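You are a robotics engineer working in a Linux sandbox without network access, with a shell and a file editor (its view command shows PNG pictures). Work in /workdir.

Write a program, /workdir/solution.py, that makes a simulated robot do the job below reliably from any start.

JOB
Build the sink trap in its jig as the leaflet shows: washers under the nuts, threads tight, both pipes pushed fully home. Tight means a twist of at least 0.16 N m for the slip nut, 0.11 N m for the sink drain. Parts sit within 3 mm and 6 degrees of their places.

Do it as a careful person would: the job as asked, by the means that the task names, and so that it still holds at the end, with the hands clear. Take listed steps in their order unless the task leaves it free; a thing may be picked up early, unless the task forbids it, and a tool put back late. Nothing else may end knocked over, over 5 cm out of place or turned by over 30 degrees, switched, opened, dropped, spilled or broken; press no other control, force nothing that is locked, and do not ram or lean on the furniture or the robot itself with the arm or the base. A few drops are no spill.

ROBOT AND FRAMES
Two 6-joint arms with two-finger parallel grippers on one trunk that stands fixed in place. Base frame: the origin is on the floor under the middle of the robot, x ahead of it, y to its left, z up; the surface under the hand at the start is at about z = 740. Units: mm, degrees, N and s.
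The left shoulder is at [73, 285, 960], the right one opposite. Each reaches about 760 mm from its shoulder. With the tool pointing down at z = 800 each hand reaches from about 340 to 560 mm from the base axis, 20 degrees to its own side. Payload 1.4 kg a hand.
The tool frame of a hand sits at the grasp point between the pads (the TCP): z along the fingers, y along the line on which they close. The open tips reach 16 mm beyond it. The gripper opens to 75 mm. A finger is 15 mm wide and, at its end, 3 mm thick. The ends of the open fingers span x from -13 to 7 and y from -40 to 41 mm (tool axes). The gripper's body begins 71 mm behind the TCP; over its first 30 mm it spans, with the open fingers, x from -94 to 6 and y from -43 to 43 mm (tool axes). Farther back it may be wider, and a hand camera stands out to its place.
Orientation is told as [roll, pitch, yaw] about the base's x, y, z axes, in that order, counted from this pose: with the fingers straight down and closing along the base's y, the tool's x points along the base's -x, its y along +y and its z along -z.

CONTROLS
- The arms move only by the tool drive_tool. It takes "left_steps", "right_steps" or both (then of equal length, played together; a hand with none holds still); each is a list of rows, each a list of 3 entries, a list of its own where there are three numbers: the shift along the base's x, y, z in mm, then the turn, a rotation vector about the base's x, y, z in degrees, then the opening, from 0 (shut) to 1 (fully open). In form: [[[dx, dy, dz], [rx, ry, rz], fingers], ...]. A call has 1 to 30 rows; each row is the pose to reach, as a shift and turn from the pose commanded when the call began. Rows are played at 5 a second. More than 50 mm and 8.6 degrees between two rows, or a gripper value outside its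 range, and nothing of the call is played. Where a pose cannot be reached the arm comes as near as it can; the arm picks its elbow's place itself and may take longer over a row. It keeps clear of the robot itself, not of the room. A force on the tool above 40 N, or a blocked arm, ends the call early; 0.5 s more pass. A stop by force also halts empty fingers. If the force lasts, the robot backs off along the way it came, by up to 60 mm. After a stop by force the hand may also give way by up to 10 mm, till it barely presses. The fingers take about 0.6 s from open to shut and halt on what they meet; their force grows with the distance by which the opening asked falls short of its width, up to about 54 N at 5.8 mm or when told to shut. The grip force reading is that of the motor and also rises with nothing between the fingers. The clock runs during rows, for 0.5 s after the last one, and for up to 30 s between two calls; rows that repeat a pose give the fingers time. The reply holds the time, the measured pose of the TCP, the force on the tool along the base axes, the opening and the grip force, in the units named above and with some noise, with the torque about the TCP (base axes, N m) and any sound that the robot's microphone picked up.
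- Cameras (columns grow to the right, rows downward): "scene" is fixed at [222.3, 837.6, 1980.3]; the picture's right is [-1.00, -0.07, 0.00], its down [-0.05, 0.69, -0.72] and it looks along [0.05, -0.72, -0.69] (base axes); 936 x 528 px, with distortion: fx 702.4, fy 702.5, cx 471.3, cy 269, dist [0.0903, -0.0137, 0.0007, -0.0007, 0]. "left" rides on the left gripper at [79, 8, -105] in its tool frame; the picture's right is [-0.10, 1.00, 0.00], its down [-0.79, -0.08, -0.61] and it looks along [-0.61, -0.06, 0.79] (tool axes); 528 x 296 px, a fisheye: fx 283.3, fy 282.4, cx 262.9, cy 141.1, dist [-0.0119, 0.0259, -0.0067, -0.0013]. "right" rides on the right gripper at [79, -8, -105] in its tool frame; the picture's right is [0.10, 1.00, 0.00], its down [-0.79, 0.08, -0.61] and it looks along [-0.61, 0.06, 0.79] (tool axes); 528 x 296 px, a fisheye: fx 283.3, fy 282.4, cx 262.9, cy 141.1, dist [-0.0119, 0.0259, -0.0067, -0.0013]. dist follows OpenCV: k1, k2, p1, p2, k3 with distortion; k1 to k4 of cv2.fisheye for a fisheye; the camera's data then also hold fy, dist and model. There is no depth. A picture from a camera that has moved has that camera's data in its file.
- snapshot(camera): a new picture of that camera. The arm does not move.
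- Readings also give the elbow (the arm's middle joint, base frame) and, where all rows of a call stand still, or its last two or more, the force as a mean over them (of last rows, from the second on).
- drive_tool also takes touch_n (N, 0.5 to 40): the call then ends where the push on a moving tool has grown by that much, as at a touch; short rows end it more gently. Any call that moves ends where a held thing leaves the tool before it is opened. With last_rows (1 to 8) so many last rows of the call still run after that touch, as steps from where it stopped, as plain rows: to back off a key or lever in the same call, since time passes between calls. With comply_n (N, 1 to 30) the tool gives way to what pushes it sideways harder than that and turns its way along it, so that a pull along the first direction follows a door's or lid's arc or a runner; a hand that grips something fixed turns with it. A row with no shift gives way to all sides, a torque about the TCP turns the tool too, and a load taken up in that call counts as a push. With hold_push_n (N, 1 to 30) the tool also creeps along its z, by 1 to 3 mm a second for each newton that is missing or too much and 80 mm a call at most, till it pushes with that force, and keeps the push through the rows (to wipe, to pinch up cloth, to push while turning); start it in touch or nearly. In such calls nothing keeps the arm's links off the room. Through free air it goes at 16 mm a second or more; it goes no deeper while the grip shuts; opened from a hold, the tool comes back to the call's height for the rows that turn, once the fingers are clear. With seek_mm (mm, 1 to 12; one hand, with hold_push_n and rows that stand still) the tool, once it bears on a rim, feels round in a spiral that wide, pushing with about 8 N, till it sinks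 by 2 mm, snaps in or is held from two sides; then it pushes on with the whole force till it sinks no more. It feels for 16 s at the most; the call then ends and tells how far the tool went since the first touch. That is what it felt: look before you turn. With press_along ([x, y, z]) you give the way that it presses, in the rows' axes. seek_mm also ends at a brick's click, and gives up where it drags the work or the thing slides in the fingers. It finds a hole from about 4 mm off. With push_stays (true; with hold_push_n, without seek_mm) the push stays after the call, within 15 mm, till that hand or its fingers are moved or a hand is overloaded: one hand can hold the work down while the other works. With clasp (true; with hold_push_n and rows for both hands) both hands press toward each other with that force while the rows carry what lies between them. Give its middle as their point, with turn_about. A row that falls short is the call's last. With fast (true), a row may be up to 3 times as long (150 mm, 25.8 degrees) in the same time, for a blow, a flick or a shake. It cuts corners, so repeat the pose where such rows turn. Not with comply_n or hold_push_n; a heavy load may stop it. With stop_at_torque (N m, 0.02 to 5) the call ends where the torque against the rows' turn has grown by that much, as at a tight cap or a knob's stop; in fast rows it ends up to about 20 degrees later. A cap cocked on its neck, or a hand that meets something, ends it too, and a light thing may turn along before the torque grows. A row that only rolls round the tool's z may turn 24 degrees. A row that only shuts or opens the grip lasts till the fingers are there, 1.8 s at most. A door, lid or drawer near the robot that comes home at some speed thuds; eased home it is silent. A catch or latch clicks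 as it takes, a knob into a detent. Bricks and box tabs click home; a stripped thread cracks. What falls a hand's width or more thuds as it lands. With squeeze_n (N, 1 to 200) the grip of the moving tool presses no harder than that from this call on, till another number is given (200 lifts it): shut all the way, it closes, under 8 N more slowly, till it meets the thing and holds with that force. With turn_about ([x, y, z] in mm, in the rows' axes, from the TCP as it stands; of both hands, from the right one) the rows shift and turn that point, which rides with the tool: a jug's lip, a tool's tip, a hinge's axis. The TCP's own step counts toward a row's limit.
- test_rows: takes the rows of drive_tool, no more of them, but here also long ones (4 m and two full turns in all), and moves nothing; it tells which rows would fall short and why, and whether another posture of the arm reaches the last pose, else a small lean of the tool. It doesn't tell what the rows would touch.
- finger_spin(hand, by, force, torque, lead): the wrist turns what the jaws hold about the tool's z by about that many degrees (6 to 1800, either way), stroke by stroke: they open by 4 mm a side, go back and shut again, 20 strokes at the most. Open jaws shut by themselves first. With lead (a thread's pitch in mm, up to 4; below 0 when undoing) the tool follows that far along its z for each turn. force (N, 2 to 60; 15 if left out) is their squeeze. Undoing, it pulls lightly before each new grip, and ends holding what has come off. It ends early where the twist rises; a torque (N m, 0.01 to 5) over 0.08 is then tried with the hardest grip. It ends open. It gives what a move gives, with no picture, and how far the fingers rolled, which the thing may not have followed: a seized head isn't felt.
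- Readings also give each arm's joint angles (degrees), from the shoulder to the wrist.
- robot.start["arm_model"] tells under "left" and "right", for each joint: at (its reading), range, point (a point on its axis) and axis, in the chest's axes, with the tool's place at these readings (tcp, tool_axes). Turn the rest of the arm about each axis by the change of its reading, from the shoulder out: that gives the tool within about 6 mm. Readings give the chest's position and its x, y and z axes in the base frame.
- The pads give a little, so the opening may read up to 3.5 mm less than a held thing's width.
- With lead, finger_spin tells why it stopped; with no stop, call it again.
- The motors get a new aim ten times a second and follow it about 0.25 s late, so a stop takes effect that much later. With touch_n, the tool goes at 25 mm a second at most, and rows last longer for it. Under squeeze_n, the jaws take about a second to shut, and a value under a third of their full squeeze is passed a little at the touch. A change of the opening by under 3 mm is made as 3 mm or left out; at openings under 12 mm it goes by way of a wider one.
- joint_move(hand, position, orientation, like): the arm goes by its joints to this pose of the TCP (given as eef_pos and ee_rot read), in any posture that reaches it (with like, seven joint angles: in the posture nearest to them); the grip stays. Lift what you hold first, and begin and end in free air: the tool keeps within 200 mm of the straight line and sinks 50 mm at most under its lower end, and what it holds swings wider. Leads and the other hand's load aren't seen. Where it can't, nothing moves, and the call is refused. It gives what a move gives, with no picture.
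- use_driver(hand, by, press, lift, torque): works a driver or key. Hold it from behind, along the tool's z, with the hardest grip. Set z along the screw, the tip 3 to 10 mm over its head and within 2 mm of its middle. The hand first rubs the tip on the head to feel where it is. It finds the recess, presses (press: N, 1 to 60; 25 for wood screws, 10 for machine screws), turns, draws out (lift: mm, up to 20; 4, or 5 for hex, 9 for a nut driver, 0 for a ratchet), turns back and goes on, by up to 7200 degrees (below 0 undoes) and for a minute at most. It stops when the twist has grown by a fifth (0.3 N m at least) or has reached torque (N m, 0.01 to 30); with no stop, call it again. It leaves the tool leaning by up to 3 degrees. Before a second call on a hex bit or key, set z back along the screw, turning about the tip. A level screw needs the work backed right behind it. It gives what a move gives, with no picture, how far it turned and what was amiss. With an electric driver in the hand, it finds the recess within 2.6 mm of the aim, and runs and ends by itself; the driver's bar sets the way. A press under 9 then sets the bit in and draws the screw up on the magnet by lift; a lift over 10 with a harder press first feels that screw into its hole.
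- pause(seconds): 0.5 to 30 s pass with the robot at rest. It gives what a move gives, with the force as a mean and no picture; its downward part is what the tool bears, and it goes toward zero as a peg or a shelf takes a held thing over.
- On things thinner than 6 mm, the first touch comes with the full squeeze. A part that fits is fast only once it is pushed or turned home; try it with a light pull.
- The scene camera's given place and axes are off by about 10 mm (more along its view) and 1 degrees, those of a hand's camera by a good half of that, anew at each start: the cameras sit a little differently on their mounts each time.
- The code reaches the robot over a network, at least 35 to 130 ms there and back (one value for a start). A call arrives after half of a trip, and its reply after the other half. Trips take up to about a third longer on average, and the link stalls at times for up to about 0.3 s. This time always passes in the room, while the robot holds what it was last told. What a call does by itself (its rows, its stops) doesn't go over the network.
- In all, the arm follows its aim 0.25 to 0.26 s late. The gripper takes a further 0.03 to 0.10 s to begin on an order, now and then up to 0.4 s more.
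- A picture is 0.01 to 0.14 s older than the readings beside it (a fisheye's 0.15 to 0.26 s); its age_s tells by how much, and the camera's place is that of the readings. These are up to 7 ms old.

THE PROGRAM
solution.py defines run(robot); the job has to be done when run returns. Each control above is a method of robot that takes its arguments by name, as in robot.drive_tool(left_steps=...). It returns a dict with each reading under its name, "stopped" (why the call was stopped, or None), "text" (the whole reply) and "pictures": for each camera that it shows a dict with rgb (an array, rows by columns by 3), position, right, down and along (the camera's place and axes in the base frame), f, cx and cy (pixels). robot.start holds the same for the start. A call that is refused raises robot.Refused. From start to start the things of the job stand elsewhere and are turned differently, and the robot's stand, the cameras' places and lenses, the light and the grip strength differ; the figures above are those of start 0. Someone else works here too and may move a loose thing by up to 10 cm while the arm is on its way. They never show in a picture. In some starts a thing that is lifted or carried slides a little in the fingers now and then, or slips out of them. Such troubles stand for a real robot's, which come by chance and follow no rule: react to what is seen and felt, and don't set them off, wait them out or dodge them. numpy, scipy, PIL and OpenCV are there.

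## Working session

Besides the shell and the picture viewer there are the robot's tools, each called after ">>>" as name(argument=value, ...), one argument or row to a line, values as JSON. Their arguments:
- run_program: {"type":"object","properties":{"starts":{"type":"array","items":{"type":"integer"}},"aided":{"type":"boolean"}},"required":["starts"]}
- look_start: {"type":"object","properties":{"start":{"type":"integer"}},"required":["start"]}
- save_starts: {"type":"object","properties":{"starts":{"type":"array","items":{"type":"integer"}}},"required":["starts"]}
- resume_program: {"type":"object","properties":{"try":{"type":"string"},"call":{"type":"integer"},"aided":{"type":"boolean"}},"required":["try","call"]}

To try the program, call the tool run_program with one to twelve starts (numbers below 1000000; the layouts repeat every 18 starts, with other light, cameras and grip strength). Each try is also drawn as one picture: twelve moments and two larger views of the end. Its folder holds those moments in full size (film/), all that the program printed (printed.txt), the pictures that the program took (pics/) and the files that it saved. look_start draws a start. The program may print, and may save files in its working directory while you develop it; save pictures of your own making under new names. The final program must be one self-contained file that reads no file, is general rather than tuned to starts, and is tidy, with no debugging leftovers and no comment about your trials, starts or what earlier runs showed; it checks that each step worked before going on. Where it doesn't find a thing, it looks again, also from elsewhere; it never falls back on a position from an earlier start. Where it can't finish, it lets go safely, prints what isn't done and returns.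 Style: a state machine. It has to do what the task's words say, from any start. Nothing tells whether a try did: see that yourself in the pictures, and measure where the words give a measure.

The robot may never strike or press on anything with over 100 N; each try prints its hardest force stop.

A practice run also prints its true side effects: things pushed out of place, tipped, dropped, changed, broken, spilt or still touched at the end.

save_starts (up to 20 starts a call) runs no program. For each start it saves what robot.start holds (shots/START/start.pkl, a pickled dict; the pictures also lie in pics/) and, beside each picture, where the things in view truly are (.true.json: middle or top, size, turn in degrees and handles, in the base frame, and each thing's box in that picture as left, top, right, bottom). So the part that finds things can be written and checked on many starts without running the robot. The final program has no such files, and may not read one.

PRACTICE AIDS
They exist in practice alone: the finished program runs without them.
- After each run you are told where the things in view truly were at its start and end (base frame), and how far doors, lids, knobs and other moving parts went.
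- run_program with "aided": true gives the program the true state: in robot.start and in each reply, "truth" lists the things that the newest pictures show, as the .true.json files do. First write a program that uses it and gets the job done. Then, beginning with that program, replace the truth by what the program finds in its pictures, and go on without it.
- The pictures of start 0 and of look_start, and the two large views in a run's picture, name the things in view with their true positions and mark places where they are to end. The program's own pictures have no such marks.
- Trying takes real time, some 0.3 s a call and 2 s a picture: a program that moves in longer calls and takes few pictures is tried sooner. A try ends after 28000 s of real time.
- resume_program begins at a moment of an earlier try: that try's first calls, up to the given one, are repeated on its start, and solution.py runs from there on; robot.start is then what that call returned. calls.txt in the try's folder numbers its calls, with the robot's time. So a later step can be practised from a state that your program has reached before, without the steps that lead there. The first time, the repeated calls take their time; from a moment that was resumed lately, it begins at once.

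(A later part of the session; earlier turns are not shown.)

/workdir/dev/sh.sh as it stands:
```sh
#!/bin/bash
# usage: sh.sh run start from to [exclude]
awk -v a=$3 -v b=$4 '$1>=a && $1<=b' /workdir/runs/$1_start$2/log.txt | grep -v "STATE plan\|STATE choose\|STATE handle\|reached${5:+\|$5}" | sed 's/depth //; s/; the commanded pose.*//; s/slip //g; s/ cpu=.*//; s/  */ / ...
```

```bash
cd /workdir; grep -n "heard" src/*.py; for s in 28 29 30 31 35 36 37 38 39 40 42 44; do echo "$s: $(grep -c 'heard snap' runs/065_start$s/log.txt) snaps"; done; cat src/f_arm.py
```

```text
src/f_arm.py:28:        self.heard = ''
src/f_arm.py:54:        self.heard += str(reply.get('heard') or '')
src/q_mate.py:75:        self.near, arm.heard = True, ''
src/q_mate.py:344:            snapped = any('snap' in hand.heard for hand in self.bench.arms)
src/q_mate.py:356:        if any('snap' in hand.heard for hand in self.bench.arms):
28: 0 snaps
29: 0 snaps
30: 1 snaps
31: 1 snaps
35: 2 snaps
36: 2 snaps
37: 1 snaps
38: 2 snaps
39: 2 snaps
40: 2 snaps
42: 2 snaps
44: 1 snaps


# ---------------------------------------------------------------- moving an arm

HOME = np.array([0.0, -12.0, 97.0, 70.0, 90.0, 0.0])
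JOINT_SETS = np.array([[(k >> j) & 1 for j in range(6)] for k in range(64)], float)


class Trouble(Exception):
    """A step did not work out; the message says how."""


class Arm:
    """One arm. Its joints stick within a dead band round their command, so it is commanded joint by joint."""
    JERK = np.array([0.12, 0.18, 0.28, 0.18, 0.1, 0.1])
    PULL = np.array([0.35, 0.4, 0.3, 0.3, 0.28, 0.32])
    SHAKE = np.array([[0, 1, -1, 0, 1, 0], [1, 0, 0, 1, 0, 1], [0, -1, 1, 0, -1, 0], [-1, 0, 0, -1, 0, -1]])

    def __init__(self, robot, name, arms):
        self.robot, self.name, self.arms = robot, name, arms
        self.side = 1 if name == 'right' else -1
        self.links = Kinematics(self.side)
        self.errors, self.drift = np.zeros(len(ARM_ERROR_SPREAD)), np.zeros(6)
        self.seat = nominal_seat(self.side)
        self.fingers, self.squeeze = 1.0, 200.0
        self.held, self.hold, self.width = None, IDENTITY, 0.0
        self.bias, self.more_band, self.more_tap = np.array([0, 0.07, -0.2, 0, 0, 0]), np.zeros(6), np.zeros((2, 6))
        self.heard = ''
        self.read(robot.start)
        self.lose_step()

    @property
    def other(self):
        return next(arm for arm in self.arms if arm is not self)

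    def read(self, reply):
        told = shift(reply[self.name + '_eef_pos'])
        told[:3, :3] = Rotation.from_euler('xyz', reply[self.name + '_ee_rot'], degrees=True).as_matrix()
        q, noise = np.delete(np.array(reply[self.name + '_joint angles'], float), 2), np.repeat([0.05, 0.03], 3)
        miss, J = difference(self.links.tool(q), told @ TOOL_DOWN) / noise, self.links.jacobian(q, told[:3, 3]) / noise[:, None]
        self.q = q + np.linalg.solve(J.T @ J + np.eye(6) / 0.03 ** 2, J.T @ miss)
        self.opening = float(reply[self.name + '_gripper_width'])
        self.force, self.torque = (np.array(reply[self.name + key], float) for key in ('_contact_force', '_torque'))

    def call(self, control, **arguments):
        try:
            reply = getattr(self.robot, control)(**arguments)
        except self.robot.Refused as refusal:
            raise Trouble('the robot refused a move (%s)' % refusal)
        for arm in self.arms:
            arm.read(reply)
            if reply['stopped']:
                arm.lose_step()
        self.heard += str(reply.get('heard') or '')
        return reply

    def lose_step(self):
        """After a stop the robot takes the measured pose for the command, which is then known only roughly."""
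        self.command, self.in_step, self.way = self.q, False, np.zeros(6)

    # -- where the hand is

    def true_joints(self, q, lead=0.0):
        return q + self.drift + arm_bends(self.errors, self.links.gravity(q), lead)

    def joints(self):
        """How the joints truly stand now."""
        return self.true_joints(self.q, self.command - self.q)

    def tool(self):
        return self.links.tool(self.joints())

    def readings_for(self, q):
        """The readings at which the joints truly stand at q."""
        return 2 * q - self.true_joints(q, self.balance(q))

    def look(self):
        picture = HandPicture(self.robot.snapshot(camera=self.name)['pictures'][self.name], self)
        picture.place()
        return picture

    # -- commands

    def band(self, q):
        """How far the command runs ahead of joints that move."""
        return np.array([0.18, 0.13 * max(self.links.gravity(q)[1], 4.0), 0.9, 0.72, 0.68, 0.55]) + self.more_band

    def balance(self, q):
        """The lead of the command that just bears the arm and what it holds."""
        if self.held is None:
            return self.bias
        return self.bias + self.load_for(apply(self.links.tool(q) @ self.hold, self.held.shape.middle), self.held.weight * UP, q=q)

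    def load_for(self, point, force, torque=(0, 0, 0), q=None):
        """The further lead with which the tool exerts a force (N) at a point, and a torque (N m)."""
        J = self.links.jacobian(self.q if q is None else q, point)
        return (np.degrees(np.asarray(force) @ J[:3]) / 1000 + np.asarray(torque) @ J[3:]) / STIFFNESS

    def learn_lag(self, slid):
        """Learn from joints that have just slid through free air."""
        surprise = slid * (self.command - self.q - self.balance(self.q) - self.way * self.band(self.q))
        note('lag', self, slid)
        if self.in_step:
            self.bias = self.bias + 0.15 * np.clip(surprise, -0.8, 0.8)
            self.more_band = np.clip(self.more_band + 0.1 * self.way * np.clip(surprise, -0.8, 0.8), -0.4, 0.8)
        self.in_step &= norm(surprise) < 2.2

    def row_count(self, a, b):
        """How many rows it takes at least to go from one set of joint angles to another."""
        probe = self.links.tool(np.linspace(a, b, 9))
        steps = as_nudge(inv(probe[:-1]) @ probe[1:])
        return 8 * max(np.linalg.norm(steps[:, :3], axis=1).max() / 42, np.linalg.norm(steps[:, 3:], axis=1).max() / 7.8,
                       np.abs(b - a).max() / 80)

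    def rows_to(self, commands):
        rows = [self.command]
        for command in np.clip(commands, JOINT_LOW, JOINT_HIGH):
            rows += list(np.linspace(rows[-1], command, int(self.row_count(rows[-1], command)) + 2)[1:])
        return rows[1:]

    def eased(self, a, b):
        """The way from a to b, begun and ended gently, so that the arm does not swing."""
        count = self.row_count(a, b)
        speeds = np.sin(np.linspace(0, np.pi, int(1.15 * count + 2.2 * np.sqrt(count)) + 4)[1:-1]) ** 1.5
        speeds = np.minimum(speeds, 0.8 if count > 8 else 1.0)
        return list(a + np.outer(np.cumsum(speeds) / speeds.sum(), b - a))

    def play(self, commands, rest=1, **options):
        """Run through joint commands. Returns why the robot stopped early, or None."""
        rows = self.rows_to(list(commands) + [commands[-1]] * rest)
        while rows:
            batch, rows = rows[:30], rows[30:]
            origin = self.links.tool(self.command)
            steps = [difference(origin, T) for T in self.links.tool(np.array(batch))]
            steps = [[step[:3].tolist(), step[3:].tolist(), self.fingers] for step in steps]
            reply = self.call('drive_tool', squeeze_n=self.squeeze, **{self.name + '_steps': steps}, **options)
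            self.command = batch[-1]
            stopped = reply['stopped'] or next((key for key in reply if 'out of reach' in key), None)
            if stopped:
                self.lose_step()
                return stopped
        return None

    def jump(self, q):
        """Go by the robot's own joint move, after which the command is known exactly."""
        T = self.links.tool(q)
        angles = Rotation.from_matrix((T @ TOOL_DOWN)[:3, :3]).as_euler('xyz', degrees=True)
        reply = self.call('joint_move', hand=self.name, position=T[:3, 3].tolist(), orientation=angles.tolist(),
                          like=np.insert(q, 2, 0.0).tolist())
        if not reply['stopped']:
            self.command, self.in_step, self.way = np.array(q, float), True, np.zeros(6)

    def follow(self, path, rest=1, load=None, **options):
        """Take the joints along a path, leading each one by its lag, and by load(q) if that is given."""
        commands, here, command, way = [], self.q, self.command, self.way
        for q in path:
            moving = np.abs(q - here) > 0.15
            way, here = np.where(moving, np.sign(q - here), way), np.where(moving, q, here)
            lead = self.balance(q) + way * self.band(q)
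            command = np.where(moving, q + lead, command) if load is None else here + lead + load(q)
            commands.append(command)
        self.way = way
        return self.play(commands, rest, **options)

    def joints_for(self, poses, point):
        """True joint angles for poses of the tool that are near the present one."""
        offset = self.joints() - self.readings_for(self.joints())
        path = [self.links.nearest(T, point, JOINT_LOW + offset + 0.5, JOINT_HIGH + offset - 0.5) for T in poses]
        if any(q is None for q in path):
            raise Trouble('the %s arm cannot reach that far' % self.name)

    def glide(self, goal, pace=10.0, point=(0, 0, 0), force=None, **options):
        """Take a point of the tool in a straight line to where it is at the pose `goal`, by `pace` mm a row at most."""
        def load(q):
            return self.load_for(apply(self.links.tool(q), point), force, q=q)

        start, goal = self.tool() @ shift(point), goal @ shift(point)
        way = difference(start, goal)
        count = int(1.5 * max(norm(way[:3]), 2 * norm(way[3:])) / pace) + 2
        poses = np.array([displaced(start, way * share) for share in (1 - np.cos(np.linspace(0, np.pi, count + 1)[1:])) / 2])
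        path = self.joints_for(poses @ inv(shift(point)), point) - self.joints() + self.readings_for(self.joints())
        return self.follow(path, load=None if force is None else load, **options)

    def least_pull(self, way):
        """The short pull, in these directions, that only just stirs the joints."""
        return way * (1.4 * self.band(self.q) + self.PULL + self.more_tap[(way > 0).astype(int), range(6)])

    def shake(self, goals, point, forces):
        """Draw the tool toward poses while tapping all joints to and fro, so that none sticks and the hand yields like a spring.

        There is one round of taps for each pose, with a force that the tool is to exert at a point.
        """
        path = self.joints_for(goals, apply(inv(self.tool()), point))
        path += np.linspace(self.joints() - path[0], 0, len(path) + 1)[1:]
        levels = [self.readings_for(q) + self.balance(q) + self.load_for(point, force) for q, force in zip(path, forces)]
        self.way = np.zeros(6)
        return self.play([level + self.least_pull(way) for level in levels for way in self.SHAKE] + levels[-1:], rest=0)

    def tap(self, change, load=0.0, free=True):
        """Move joints a little by a short pull, after which none is left on the verge of slipping."""
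        before, way, size = self.joints(), np.sign(change), np.abs(change)
        side, level = (way > 0).astype(int), self.readings_for(before) + self.balance(self.q) + load
        stopped = self.play([level + self.least_pull(way) + change + 0.4 * way * (1 - np.exp(-size / 0.7)), level + change], rest=0)
        moved = way * (self.joints() - before)
        lesson = np.where(moved < 0.06, 0.1 + 0.4 * np.minimum(size, 0.6), 0.35 * np.clip(size - moved, -0.8, 0.5))
        self.more_tap[side, range(6)] = np.clip(self.more_tap[side, range(6)] + free * np.abs(way) * lesson, -1.2, 1.5)
        self.way = np.zeros(6)
        note('tap', self, change, self.joints() - before)
        return stopped

    def best_change(self, miss, point, weights):
        """The joint changes expected to leave the least weighted miss, given that a joint that moves also jerks."""
        A, b = weights @ self.links.jacobian(self.joints(), point), weights @ miss
        B, noise = A * JOINT_SETS[:, None], np.sum(A * A, 0)
        changes = np.linalg.solve(B.swapaxes(1, 2) @ B + np.diag(0.02 + 0.02 * noise), (b @ B)[..., None])[..., 0] * JOINT_SETS
        left = np.sum((changes @ A.T - b) ** 2, 1) + (0.6 * self.JERK ** 2 * JOINT_SETS + 0.05 * changes ** 2) @ noise
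        return changes[np.argmin(left)]

    def settle(self, goal, aim, tries=8):
        """Bring the tool to a pose as closely as the aim asks. Returns the weighted miss that is left."""
        for attempt in range(tries + 1):
            miss, point = aim.miss(self.tool(), goal)
            left = norm(aim.weights @ miss)
            if left < 1.0 or attempt == tries:
                break
            change = self.best_change(miss, point, aim.weights)
            if not change.any():
                break
            far = attempt < 3 and left > 3 and np.abs(self.links.joints(goal) - self.joints()).max() > 4.5
            if self.glide(goal, pace=4, point=aim.point) if far else self.tap(change):
                raise Trouble('the %s hand ran into something' % self.name)
        return left

    def pressing(self, point, force):
        """The command with which the tool, where it stands, exerts a force at a point."""
        load = self.load_for(point, force)
        return self.q + self.balance(self.q) + load + 0.7 * np.clip(load / 0.5, -1, 1) * self.band(self.q)

    def can_keep(self, command):
        """Whether the robot lets the arm stay this far behind its command."""
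        lead = difference(self.links.tool(self.q), self.links.tool(command))
        return norm(lead[:3]) < 135 and norm(lead[3:]) < 27

    def relax(self, rows=2):
        """Stop pressing."""
        self.way = np.zeros(6)
        return self.play(np.linspace(self.command, self.readings_for(self.joints()) + self.balance(self.q), rows + 1)[1:], rest=0)

    def grip(self, opening=0.0, squeeze=200.0):
        self.fingers, self.squeeze = float(np.clip(opening / FULL_OPENING, 0, 1)), squeeze
        return self.play([self.command], rest=2)


class Aim:
    """How exactly a point of the tool is to be placed: across and along an axis, in tilt and in spin about the axis."""

    def __init__(self, point=(0, 0, 0), axis=UP, across=1.0, along=1.0, tilt=1.5, spin=3.0):
        self.point = np.array(point, float)
        on = np.outer(unit(axis), unit(axis))
        self.weights = np.zeros((6, 6))
        self.weights[:3, :3] = on / along + (np.eye(3) - on) / across
        self.weights[3:, 3:] = on / spin + (np.eye(3) - on) / tilt

    def miss(self, tool, goal):
        here = tool @ shift(self.point)
        return difference(here, goal @ shift(self.point)), here[:3, 3]


class HandPicture(Picture):
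    """A hand camera's picture, with the state of the arm that took it."""

    def __init__(self, data, arm):
        super().__init__(data)
        self.arm, self.q, self.lead, self.opening = arm, arm.q, arm.command - arm.q, arm.opening
        self.whole, self.hues, self.kind, self.other_q = self.free, None, None, arm.other.q

    def place(self):
        """Work out the camera's pose, and which pixels the gripper covers, from the present calibration."""
        self.tool = self.arm.links.tool(self.arm.true_joints(self.q, self.lead))
        self.pose = self.tool @ self.arm.seat
        covered = np.zeros(self.whole.shape, np.uint8)
        for block in hand_blocks(self.arm.side, self.opening):
            for corners in block[ConvexHull(block, qhull_options='QJ').simplices]:
                self.paint(covered, apply(inv(self.arm.seat), corners), 1)
        self.free = self.whole & (cv2.dilate(covered, np.ones((5, 5), np.uint8)) == 0)
```

```bash
cd /workdir; W=170 dev/sh.sh 065 42 845 1134 | grep -v "#gauge" | cut -c1-170 | head -120
```

```text
845 STATE examine wall arm t=1431
845 EXAMINED wall arm 0.1 0.1 0.5 bend [-3.9 -0.3 1.1 -0.1 3.3 -0.2] arm 510 -137 874 y-90 t3
845 PLAN wall flange pick l z14 t45 j3=61 o17 | pass>r z3 | place r z3 t67 j3=93 o17
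850 spotted wall flange 0.75 [-2.3 0.6 -4.2 -0.7 -1.1 0.4]
865 STOPPED drive_tool stopped in row 10 (left hand): the arm was blocked (hand on something outside)
865 TROUBLE the left hand ran into something
865 STATE recover wall flange t=1469
867 PLAN wall flange pick l z14 t43 j3=47 o17 | pass>r z3 | place r z3 t67 j3=93 o17
872 spotted wall flange 0.61 [-0.8 -0.8 -1.8 1.1 -1.3 -1.6]
889 closed 0.0 58 41.1
889 TROUBLE the fingers did not close on the wall flange
889 STATE recover wall flange t=1506
891 PLAN wall flange None
891 STATE make_room wall flange t=1509
891 TROUBLE the wall flange is not where it should be
891 STATE recover wall flange t=1509
893 STATE search wall flange t=1513
931 still there peg board 0.98
931 still there gasket 0.82
931 still there sink drain 0.83
931 still there strainer 0.97
950 STOCK board:502,-275,747/0 flang:671,385,748/0 gaske:473,-344,766/0 drain:530,352,759/0 strai:431,-109,756/0
950 PLAN wall flange pick l z14 t44 j3=57 o17 | pass>r z3 | place r z3 t67 j3=93 o17
955 spotted wall flange 0.75 [-3. -1.6 -4.3 -0.4 1.5 0.1]
976 TROUBLE the left arm cannot reach that far
976 STATE recover wall flange t=1664
978 PLAN wall flange None
978 STATE make_room wall flange t=1667
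978 TROUBLE the wall flange is not where it should be
978 STATE recover wall flange t=1667
980 STATE search wall flange t=1671
1018 still there peg board 0.97
1018 still there gasket 0.82
1018 still there sink drain 0.93
1018 still there strainer 0.96
1049 STOCK board:502,-275,747/0 flang:671,383,748/0 gaske:473,-344,766/0 drain:530,352,759/0 strai:431,-109,756/0
1049 PLAN wall flange pick l z14 t45 j3=63 o17 | pass>r z3 | place r z3 t67 j3=93 o17
1053 spotted wall flange 0.74 [-2.4 1.7 -3.9 -0.2 -1.8 0. ]
1072 closed 56.9 58 53.1
1074 PLAN wall flange pass>r z3 | place r z3 t67 j3=93 o17
1106 closed 56.6 58 53.2
1111 PLAN wall flange place r z1 t66 j3=93 o17
1111 STATE bring wall flange t=1906
1114 look -58.4 side 5.5 tilt 1.1 F [-0. 0. 2.] roll 2.9
1114 STATE slide_on wall flange t=1916
1114 hook -1.0 [-0.53 -0.03 0.85] [14.64 14.56] [12.83 33.23]
1117 look -53.9 side 5.7 tilt 10.2 F [ 1. 0. -1.] roll 2.7
1122 look -51.3 side 0.6 tilt 11.9 F [-1. 2. -0.] roll 2.7
1123 advance 0 -47.6 side 0.1 tilt 11.9 F [-2. 0. -1.] roll 2.7
1124 advance 0 -46.9 side 0.8 tilt 11.8 F [-1. -1. -0.] roll 2.7
1125 advance 0 -47.0 side 0.5 tilt 11.9 F [-1. 0. 0.] roll 2.7
1126 advance 0 -46.9 side 0.7 tilt 11.9 F [-2. 0. -0.] roll 2.7
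1128 look -44.5 side 14.1 tilt 4.0 F [ 2. -2. -0.] roll -1.6
1128 rock 7
1131 look -46.2 side 8.4 tilt 3.6 F [ 1. -0. -0.] roll -4.7
1131 rock 10
1134 look -45.4 side 0.6 tilt 1.5 F [ 4. -1. -0.] roll -4.9
1134 TROUBLE the wall flange does not go on
1134 STATE recover wall flange t=1957
1134 HALT
```

```bash
cd /workdir; cat src/p_handle.py src/k_parts.py
```

```text
# ---------------------------------------------------------------- taking, handing over and putting down

class Lost(Trouble):
    def __init__(self, part):
        super().__init__('the %s is not where it should be' % part.name)


def checked(stopped, doing):
    if stopped:
        raise Trouble('the hand was stopped while %s' % doing)


def find_thread(bench, part):
    """Look at the tailpiece till it is clear which end is threaded, and make that its upper end."""
    pictures, votes = [], 0.0
    for _ in range(5):
        for picture in bench.look_at(part.middle, len(pictures) + 1, pictures):
            pictures.append(picture)
            score, pose = bench.judge(part, part.pose, [picture])
            if score < 0.45:
                raise Lost(part)
            votes += thread_vote(picture, inv(picture.pose) @ pose, in_camera(picture, bench.screens(picture.arm, part)))
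            note('log', 'thread', score, votes)
        if len(pictures) > 1 and abs(votes) > 1.5:
            break
    if abs(votes) < 0.8:
        raise Trouble('the thread of the %s cannot be made out' % part.name)
    if votes < 0:
        part.pose = part.pose @ about(part.shape.middle, rot_x(180))


def stand_off(bench, move):
    """Bring a hand, opened as planned, to where it begins to reach for a part."""
    arm = move.arm
    arm.grip(move.opening)
    bench.go(arm, arm.links.joints(move.backed(move.tool)))


def reach_in(bench, part, move, planned, doubt):
    """From the stand-off, put the open fingers round the part, watching it on the way."""
    arm = move.arm
    gauge = Gauge(bench, arm, part, doubt)
    aim = Aim(PAD, UP, across=1.6 * part.leeway, along=part.leeway, tilt=2.0, spin=2.0)

    def goal():
        return likeness(part, part.pose, planned) @ move.grip

    on_the_way = Aim(PAD, UP if move.from_above else move.tool[:3, 2], across=0.2 * (move.opening - move.width), along=4.0, tilt=3.0)
    for back in (22.0, 8.0):
        checked(arm.glide(move.backed(goal(), back)), 'reaching for the ' + part.name)
        arm.settle(move.backed(goal(), back), on_the_way)
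        if gauge.look()[part] < 0.35:
            raise Lost(part)
    arm.settle(goal(), aim)
    gauge.look()
    left = arm.settle(goal(), aim)
    note('reached', arm, left, difference(arm.tool(), goal()))


def close_on(part, move):
    """Shut the fingers on the part and note how it lies in them."""
    arm = move.arm
    hold = inv(arm.tool()) @ part.pose
    arm.grip(0.0, part.squeeze)
    note('closed', arm, move.width)
    if not max(move.width - 7, 1.5) < arm.opening < move.width + 4:
        raise Trouble('the fingers did not close on the ' + part.name)
    slip = as_nudge(likeness(part, hold, inv(move.grip)) @ move.grip) * [1, 0, 1, 0, 1, 0]
    arm.held, arm.hold, arm.width = part, nudge(slip) @ inv(move.grip), move.width


def is_empty(arm):
    return arm.opening < max(arm.width - 9, 1.5)


def sees_hold(bench, arm):
    """Whether the part is still in the hand; if it has slid there, this finds out how."""
    hold = arm.hold
    for doubt in () if is_empty(arm) else (GRIPPED, SLID, SLID, 2 * SLID):
        if Gauge(bench, arm, in_hand=doubt).look()[arm.held] > 0.45:
            return True
        arm.hold = hold
    return False


def check_hold(bench, arm):
    if not sees_hold(bench, arm):
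        raise Trouble('the %s has slipped' % arm.held.name)


def let_go(arm, opening):
    """Open the hand and draw it back."""
    part = arm.held
    arm.grip(opening)
    arm.held = None
    checked(arm.glide(drawn_back(arm.tool())), 'leaving the ' + part.name)


def pick(bench, part, move):
    arm, planned = move.arm, part.pose
    bench.park(arm.other)
    stand_off(bench, move)
    picture = bench.look(arm)
    score, pose = bench.judge(part, part.pose, [picture])
    note('spotted', part, score, pose, picture)
    if score < 0.45:
        raise Lost(part)
    part.pose = pose
    reach_in(bench, part, move, planned, LOOSE)
    close_on(part, move)
    checked(arm.glide(shift(LIFT * UP) @ arm.tool()), 'lifting the ' + part.name)
    check_hold(bench, arm)


def hand_over(bench, part, move):
    taker, giver = move.arm, move.arm.other
    bench.park(taker)
    bench.go(giver, giver.links.joints(move.tool))
    check_hold(bench, giver)
    part.pose = planned = giver.tool() @ giver.hold
    stand_off(bench, move._replace(tool=planned @ move.grip))
    Gauge(bench, taker, part, HANDED).look()
    reach_in(bench, part, move, planned, HANDED)
    close_on(part, move)
    let_go(giver, min(giver.width + 20, FULL_OPENING))
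    check_hold(bench, taker)
    bench.park(giver)


def put(bench, part, move):
    arm, rest = move.arm, move.tool @ inv(move.grip)
    bench.park(arm.other)
    bench.go(arm, arm.links.joints(shift(LIFT * UP) @ move.tool))
    check_hold(bench, arm)
    goal = likeness(part, rest, arm.tool() @ arm.hold) @ inv(arm.hold)
    checked(arm.glide(shift(4 * UP) @ goal), 'putting down the ' + part.name)
    arm.settle(shift(4 * UP) @ goal, Aim(PAD, across=3))
    checked(arm.glide(shift(-1.5 * UP) @ goal, pace=4), 'putting down the ' + part.name)
    part.pose = rest
    let_go(arm, move.opening)


def retreat(bench, arm):
    """Get a hand out of a tight spot: upward if it holds something, else opened and backward."""
    if arm.held is None and arm.fingers == 0 and arm.opening > 3:
        arm.grip(arm.opening + 13)
    if gaps(arm_balls(arm, arm.joints(), tool_balls(arm)), bench.obstacles(arm) + [CLUTTER] * (arm.held is None)) < 15:
        goals = [shift(way * UP) @ arm.tool() if arm.held else drawn_back(arm.tool(), way) for way in (40.0, 25.0, 10.0)]
        for goal in [goal for goal in goals if joint_margin(arm.links.joints(goal)) > 0][:1]:
            arm.glide(goal)


def set_down(bench, arm):
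    """Lay what the hand holds on a free spot of the table, however it lies in the fingers."""
    part, balls, options = arm.held, tool_balls(arm, min(arm.opening + 16, FULL_OPENING)), []
    for spot in bench.free_spots(part, True):
        turns = outward(heading(spot - arm.links.base), bench.chance.uniform(-10, 50, 200), bench.chance.uniform(-115, 115, 200))
        low = np.min(moved_balls(turns, balls) @ [0, 0, 1, -1.0], -1)
        middles = apply(turns, [apply(arm.hold, part.shape.middle)])[:, 0]
        tools = shift(np.column_stack([spot[:2] - middles[:, :2], TABLE_Z + 8 - low])) @ turns
        costs = middles[:, 2] - low + sum(0.1 * posture_cost(arm.links.joints(shift(up * UP) @ tools)) for up in (0, 60))
        costs[gaps(arm_balls(arm, arm.links.joints(tools), balls), bench.obstacles(arm, as_parked=True)) < 7] = np.inf
        options.append((costs.min(), tools[np.argmin(costs)]))
    cost, tool = min(options, key=lambda option: option[0], default=(np.inf, None))
    if np.isinf(cost):
        raise Trouble('there is nowhere to put the %s down' % part.name)
    bench.park(arm.other)
    bench.go(arm, arm.links.joints(shift(60 * UP) @ tool))
    arm.glide(tool, pace=6)
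    part.lose(apply(arm.tool() @ arm.hold, part.shape.middle))
    let_go(arm, arm.opening + 16)


# ---------------------------------------------------------------- the parts, how they can be held and where they go

CORNER, TIP, HEEL, PAD = (4.0, 0, 12.5), (1.5, 0, 10.5), (-2.5, 0, 11.0), (-1.0, 0, 6.0)  # points of the finger pads, in the tool's frame
BEYOND = (4.0, 0, 19.0)  # for a grip that falls short of the middle, good enough to fetch a part that lies far out
SINK_MOUTH, WALL_MOUTH = np.array([-40.0, 0, 130.0]), np.array([40.0, 0, 110.0])  # in the bend's frame
SOCKET_DEPTH = 28.0
ROLL = 4.5  # degrees by which the bend can roll in the jig, either way
CRADLED, DROPPED_IN, SCREWED_ON, PUSHED_IN, SLID_ON = range(5)


class Part(Thing):
    """A part of the trap. It is gripped across its round stretches: (frame with z along the axis, width, pad point, cost)."""

    def __init__(self, name, shape, colour, weight, tilts, stretches, is_round=True, squeeze=200.0, passable=True):
        self.weight, self.squeeze, self.passable = weight, squeeze, passable
        self.fitted = self.fast = self.done = False
        self.last_seen, self.seal, self.twists = None, None, []
        super().__init__(name, shape, colour, tilts, is_round)
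        self.leeway = 1.6 if passable else 0.8
        self.spins = rot_z(np.arange(0.0, 360.0, 10.0 if is_round else 360.0))
        leans = np.arange(-180.0, 180.0, 7.5 if is_round else 15.0)
        turns = outward(*[a.ravel() for a in np.meshgrid([0.0] if is_round else np.arange(0.0, 360.0, 15.0), leans)])
        grips = np.vstack([frame @ turns @ shift(-np.array(pad)) for frame, width, pad, cost in stretches])
        widths, costs = np.repeat([(width, cost) for frame, width, pad, cost in stretches], len(turns), 0).T
        free = np.zeros(len(grips), bool)
        for width, side in itertools.product(set(widths), (-1, 1)):
            balls = moved_balls(grips[widths == width], hand_balls(side, width + 4))
            free[widths == width] = ((shape.distance(balls[..., :3]) - balls[..., 3]).min(1) > 0.8) & (free[widths == width] | (side < 0))
        self.grips, self.widths, self.grip_costs = grips[free], widths[free], costs[free]

    def goes(self, how, base, place, way=(0, 0, -1), entry=10.0, mouth=(0, 0, 0), sight=12.0, turned=IDENTITY,
             play=(0.2, 0.2, 0.8, 0.4, 0.4, 0.5), pivot=0.0):
        """It belongs at `place` in the frame of `base`, and goes in for `entry` mm along `way`, in its own frame.

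        mouth is its point that is steered, and the camera has to see `sight` mm beyond that. The hand that fits it must
        also be able to hold it `turned`.
        Once fitted it may still shift, and turn about a pivot at this height, by about `play`.
        """
        self.base, self.place, self.way, self.entry, self.run = base, place, np.array(way, float), entry, entry + 14.0
        self.how, self.mouth, self.turned, self.play, self.pivot = how, np.array(mouth, float), turned, np.array(play), pivot * UP
        self.in_sight = self.mouth + sight * self.way
        return self

    @property
    def pose(self):
        """A fitted part goes along with its base."""
        return self.base.pose @ self.local if self.fitted else self.local

    @pose.setter
    def pose(self, T):
        self.local = inv(self.base.pose) @ T if self.fitted else T

    def mark(self, fitted, pose):
        self.fitted = fitted
        self.pose = pose

    def lose(self, point):
        self.mark(False, None)
        self.done = False
        self.last_seen = np.array([point[0], point[1], TABLE_Z + 20])

    def make_fast(self):
        """It has been pushed or screwed home, so all but its spin is known."""
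        self.local, self.fast, self.play = spun(self.place, self.local), True, self.play * [0.3, 0.3, 0.3, 0.3, 0.3, 1]

    def deviation(self):
        """The nudge, about its pivot, by which it differs from its place."""
        return as_nudge(shift(-self.pivot) @ inv(likeness(self, self.place, self.local)) @ self.local @ shift(self.pivot))

    def rein_in(self):
        """What sits in the jig or is fast cannot stray far, so draw its supposed pose back toward its place."""
        if self.fast or (self.done and self.how == CRADLED):
            limits = np.array([0.4, 0.4, 0.6, 0.7, 0.7, 180] if self.fast else [0.8, 0.8, 0.8, 2.0, ROLL + 0.7, 1.0])
            self.local = likeness(self, self.place, self.local) @ about(self.pivot, nudge(np.clip(self.deviation(), -limits, limits)))

    def misfit(self):
        """How far it is from its place: along its way in, across that, and in degrees."""
        miss, turns = np.split(self.deviation(), 2)
        return miss @ self.way, norm(np.cross(miss, self.way)), norm(turns)

    def could_be_there(self):
        """Whether a part that has been put into the trap can have come to rest as it is supposed to."""
        along, across, angle = self.misfit()
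        if self.how in (CRADLED, SLID_ON):
            return across < 3.5 or self.how == CRADLED
        return along < 3.5 and (across < 8 and angle < 35 if self.how == DROPPED_IN else across < 3.5 and angle < 12)

    def goal(self):
        """Its pose in the finished trap."""
        return (self.base.goal() if isinstance(self.base, Part) and not self.base.fitted else self.base.pose) @ self.place


def likeness(part, pose, like):
    """A part's pose; a round part's is spun to be like another."""
    return spun(pose, like) if part.is_round else pose


def make_parts(jig):
    """The parts in the leaflet's order."""
    def at(z, x=0.0):
        return shift(x, 0, z)

    bend = Part('trap bend', BEND, WHITE, 0.8, (87, -87), is_round=False,
                stretches=[(at(117, -40), 43, PAD, 0), (at(97, 40), 43, PAD, 0), (at(80, -40), 35, PAD, 0), (at(66, 40), 35, PAD, 5)])
    bend.goes(CRADLED, jig, at(11.7), entry=60, mouth=(0, 0, 75), sight=60, play=(0.5, 0.5, 0.3, 1.0, 1.8, 0.6), pivot=57.5)
    washers = [Part('slip washer', WASHER, BLUE, 0.0, (0,), [(at(7.5), 38, CORNER, 0)], squeeze=5.0, passable=False)
               .goes(DROPPED_IN, bend, shift(mouth - 3 * UP), entry=3) for mouth in (SINK_MOUTH, WALL_MOUTH)]
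    from_afar = [(at(13.5) @ rot_y(lean), 50, BEYOND, 200) for lean in (-2.5, 0, 2.5)]
    nuts = [Part('slip nut', NUT, WHITE, 0.1, (0, 180, 90), [(at(11), 51, TIP, 0), *from_afar])
            .goes(SCREWED_ON, bend, shift(mouth - 11 * UP), entry=17, turned=rot_z(-50)) for mouth in (SINK_MOUTH, WALL_MOUTH)]
    tailpiece = Part('tailpiece', TAILPIECE, CHROME, 0.6, (90, 79, 0), [(at(z), 32, PAD, 0) for z in (12, 30, 55, 72)] + [(at(35), 32, TIP, 40)])
    tailpiece.goes(PUSHED_IN, bend, shift(SINK_MOUTH - SOCKET_DEPTH * UP), entry=SOCKET_DEPTH + 9, turned=at(40) @ rot_y(-10),
                   play=(0.2, 0.2, 0.5, 0.7, 0.7, 0.5), pivot=20)
    arm = Part('wall arm', WALL_ARM, WHITE, 0.5, (-90, 90), is_round=False,
               stretches=[(at(47), 32, TIP, 0)] + [(at(75, x) @ rot_y(90), 32, PAD, 0.1 * x) for x in (45, 85, 125)])
    arm.goes(PUSHED_IN, bend, shift(WALL_MOUTH - SOCKET_DEPTH * UP), entry=SOCKET_DEPTH + 9, turned=at(40) @ rot_y(10),
             play=(0.2, 0.2, 0.5, 0.7, 0.7, 1.5), pivot=20)
    flange = Part('wall flange', FLANGE, CHROME, 0.3, (0, 180), [(at(6.3), 58, CORNER, 10), (at(3.5), 58, PAD, 0)])
    flange.goes(SLID_ON, arm, at(75, 128) @ rot_y(-90), way=(0, 0, 1), entry=43, mouth=(0, 0, 16), play=(0.4, 0.4, 2.5, 1.5, 1.5, 0.5))
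    by_wall = [(shift(0, side * r, z), 2 * (16 - r), pad, 6 * (pad is TIP)) for side in (-1, 1) for r, z, pad in ((11.8, 11.3, TIP), (12.5, 9.3, CORNER))]
    gasket = Part('gasket', GASKET, RED, 0.0, (0, 180), by_wall, squeeze=5.0, passable=False)
    gasket.goes(DROPPED_IN, tailpiece, at(85 - 7.3), entry=7.3)
    drain = Part('sink drain', DRAIN, CHROME, 0.6, (0, 180, 76), [(at(38), 58, PAD, 0), (at(38), 58, HEEL, 40), (at(14), 40, PAD, 20)])
    drain.goes(SCREWED_ON, tailpiece, at(74), entry=13.5, turned=rot_z(-50))
    strainer = Part('strainer', STRAINER, CHROME, 0.2, (0, 35, 69), [(at(27), 12.6, TIP, 0)], passable=False)
    strainer.goes(DROPPED_IN, drain, at(39 - 12), entry=12)
    nuts[0].seal, nuts[1].seal, drain.seal = *washers, gasket
    return [bend, *washers, *nuts, tailpiece, arm, flange, gasket, drain, strainer]
```

```bash
cd /workdir; awk '$1>=845 && $1<=892' runs/065_start42/log.txt | cut -c1-170; awk '$1>=950 && $1<=978' runs/065_start42/log.txt | cut -c1-170
```

```text
845 #gauge r jig 0.85/201 bend 0.98/45 washer 0.00/8 washer 0.00/8 nut 0.71/56 nut 0.44/118 tailpiece 0.00/0 arm 0.94/109 drift [ 0.1  0.  -0.1  0.   0.  -0.1] arm [-0.  
845 STATE examine wall arm t=1431 cpu=135
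845 EXAMINED wall arm 0.1 0.1 0.5 bend [-3.9 -0.3  1.1 -0.1  3.3 -0.2] arm 510 -137 874 y-90 t3
845 STATE choose wall arm t=1431 cpu=135
845 STATE plan wall flange t=1431 cpu=135
845 PLAN wall flange pick l z14 t45 j3=61 o17 | pass>r z3 | place r z3 t67 j3=93 o17
845 STATE handle wall flange t=1431 cpu=138
850   spotted wall flange 0.75 [-2.3  0.6 -4.2 -0.7 -1.1  0.4]
852 #gauge l flange 0.77/143 drift [ 0.  0.  0. -0. -0.  0.] flange [-0.4  0.1  0.1  0.2  0.6 -0. ]
855 #gauge l flange 0.89/121 drift [-0.2 -0.1  0.1  0.2  0.  -0. ] flange [17.8 -4.1 -0.3  1.5  9.4 -0.1]
864 #gauge l flange 0.76/152 drift [-0.  -0.6 -0.3  0.1  0.1 -0. ] flange [ 1.1 -0.3 -0.8 -0.5  0.3  0.7]
865 STOPPED drive_tool stopped in row 10 (left hand): the arm was blocked (hand on something outside); the commanded pose is now the measured one
865 TROUBLE the left hand ran into something
865 STATE recover wall flange t=1469 cpu=140
867 STATE plan wall flange t=1472 cpu=140
867 PLAN wall flange pick l z14 t43 j3=47 o17 | pass>r z3 | place r z3 t67 j3=93 o17
867 STATE handle wall flange t=1472 cpu=141
872   spotted wall flange 0.61 [-0.8 -0.8 -1.8  1.1 -1.3 -1.6]
875 #gauge l flange 0.72/130 drift [ 0.   0.1  0.  -0.1 -0.1  0.1] flange [-1.6  1.   0.3  1.9  3.4 -0.3]
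877 #gauge l flange 0.54/135 drift [-0.1 -0.  -0.  -0.2  0.1  0. ] flange [-1.9 -2.6  0.   0.9  0.8 -0.3]
880 #gauge l flange 0.68/92 drift [-0.1 -0.1  0.   0.3  0.1  0. ] flange [10.4 -2.  -0.3  1.1  1.7 -0.2]
888   reached 1.86 [ 2.5 -1.9 -2.2 -0.3 -0.  -0.2]
889   closed 0.0 58 41.1
889 TROUBLE the fingers did not close on the wall flange
889 STATE recover wall flange t=1506 cpu=143
891 STATE plan wall flange t=1509 cpu=143
891 PLAN wall flange None
891 STATE make_room wall flange t=1509 cpu=143
891 TROUBLE the wall flange is not where it should be
891 STATE recover wall flange t=1509 cpu=144
950 STOCK board:502,-275,747/0 flang:671,385,748/0 gaske:473,-344,766/0 drain:530,352,759/0 strai:431,-109,756/0
950 STATE plan wall flange t=1625 cpu=148
950 PLAN wall flange pick l z14 t44 j3=57 o17 | pass>r z3 | place r z3 t67 j3=93 o17
950 STATE handle wall flange t=1625 cpu=151
955   spotted wall flange 0.75 [-3.  -1.6 -4.3 -0.4  1.5  0.1]
957 #gauge l flange 0.73/113 drift [ 0.2 -0.   0.1  0.2 -0.  -0. ] flange [10.7  8.  -0.1 -4.9  5.9  1. ]
967 #gauge l flange 0.73/146 drift [ 0.  -0.4 -0.1  0.4 -0.2  0. ] flange [ 6.1  2.6 -0.7  3.4 -1.5 -1.5]
976 #gauge l flange 0.68/161 drift [-0.1 -0.2 -0.2 -0.5  0.3 -0.1] flange [-4.3 -2.8 -0.2 -3.8  2.7  0.9]
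976 TROUBLE the left arm cannot reach that far
976 STATE recover wall flange t=1664 cpu=153
978 STATE plan wall flange t=1667 cpu=153
978 PLAN wall flange None
978 STATE make_room wall flange t=1667 cpu=153
978 TROUBLE the wall flange is not where it should be
978 STATE recover wall flange t=1667 cpu=153
```

```bash
cd /workdir; cat dev/gz.py; sed -n 845,866p runs/065_start42/calls.txt | cut -c1-200; cd dev; python gz.py ../runs/065_start42 850 852 855 864 955 957
```

```text
"""zoom on the joint: gz.py RUN n...; overlays the saved poses"""
from ck import *
d=glob.glob(f'/workdir/runs/{sys.argv[1]}*')[0]; ims=[]
SHP={'jig':JIG,'trap bend':BEND,'slip washer':WASHER,'slip nut':NUT,'tailpiece':TAILPIECE,'wall arm':WALL_ARM,'wall flange':FLANGE,'gasket':GASKET,'sink drain':DRAIN,'strainer':STRAINER}
W,H,K=[int(v) for v in os.environ.get('Z','150,110,3').split(',')]
for n in sys.argv[2:]:
    pic,poses=pickle.load(open(f'{d}/g/{n}.pkl','rb')); placed=[(SHP[k],T) for k,T in poses if k in SHP]
    items=[(Outline(pic,*one,[o for o in placed if o is not one],spacing=5),one[1]) for one in placed] if not os.environ.get('RAW') else []
    uv=pic.project(apply(placed[-1][1],[0,0,float(os.environ.get('AT',0))]))
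    im=draw(pic,items,K,box=(uv,W,H))[...,::-1].copy(); cv2.putText(im,n,(5,22),0,.7,(0,255,255),2); ims.append(im)
cv2.imwrite('/workdir/dev/v.png',grid(ims,min(len(ims),2 if len(ims) in (2,4) else 3)))
845 1430.9 s snapshot
846 1439.8 s drive_tool
847 1442.0 s drive_tool
848 1443.4 s drive_tool
849 1448.5 s drive_tool
850 1448.6 s snapshot
851 1450.8 s drive_tool
852 1450.9 s snapshot
853 1452.9 s drive_tool
854 1453.9 s drive_tool
855 1453.9 s snapshot
856 1457.5 s drive_tool
857 1459.0 s drive_tool
858 1460.2 s drive_tool
859 1461.1 s drive_tool
860 1462.4 s drive_tool
861 1463.5 s drive_tool
862 1464.6 s drive_tool
863 1465.6 s drive_tool
864 1465.6 s snapshot
865 1469.2 s drive_tool
866 1470.1 s drive_tool
```

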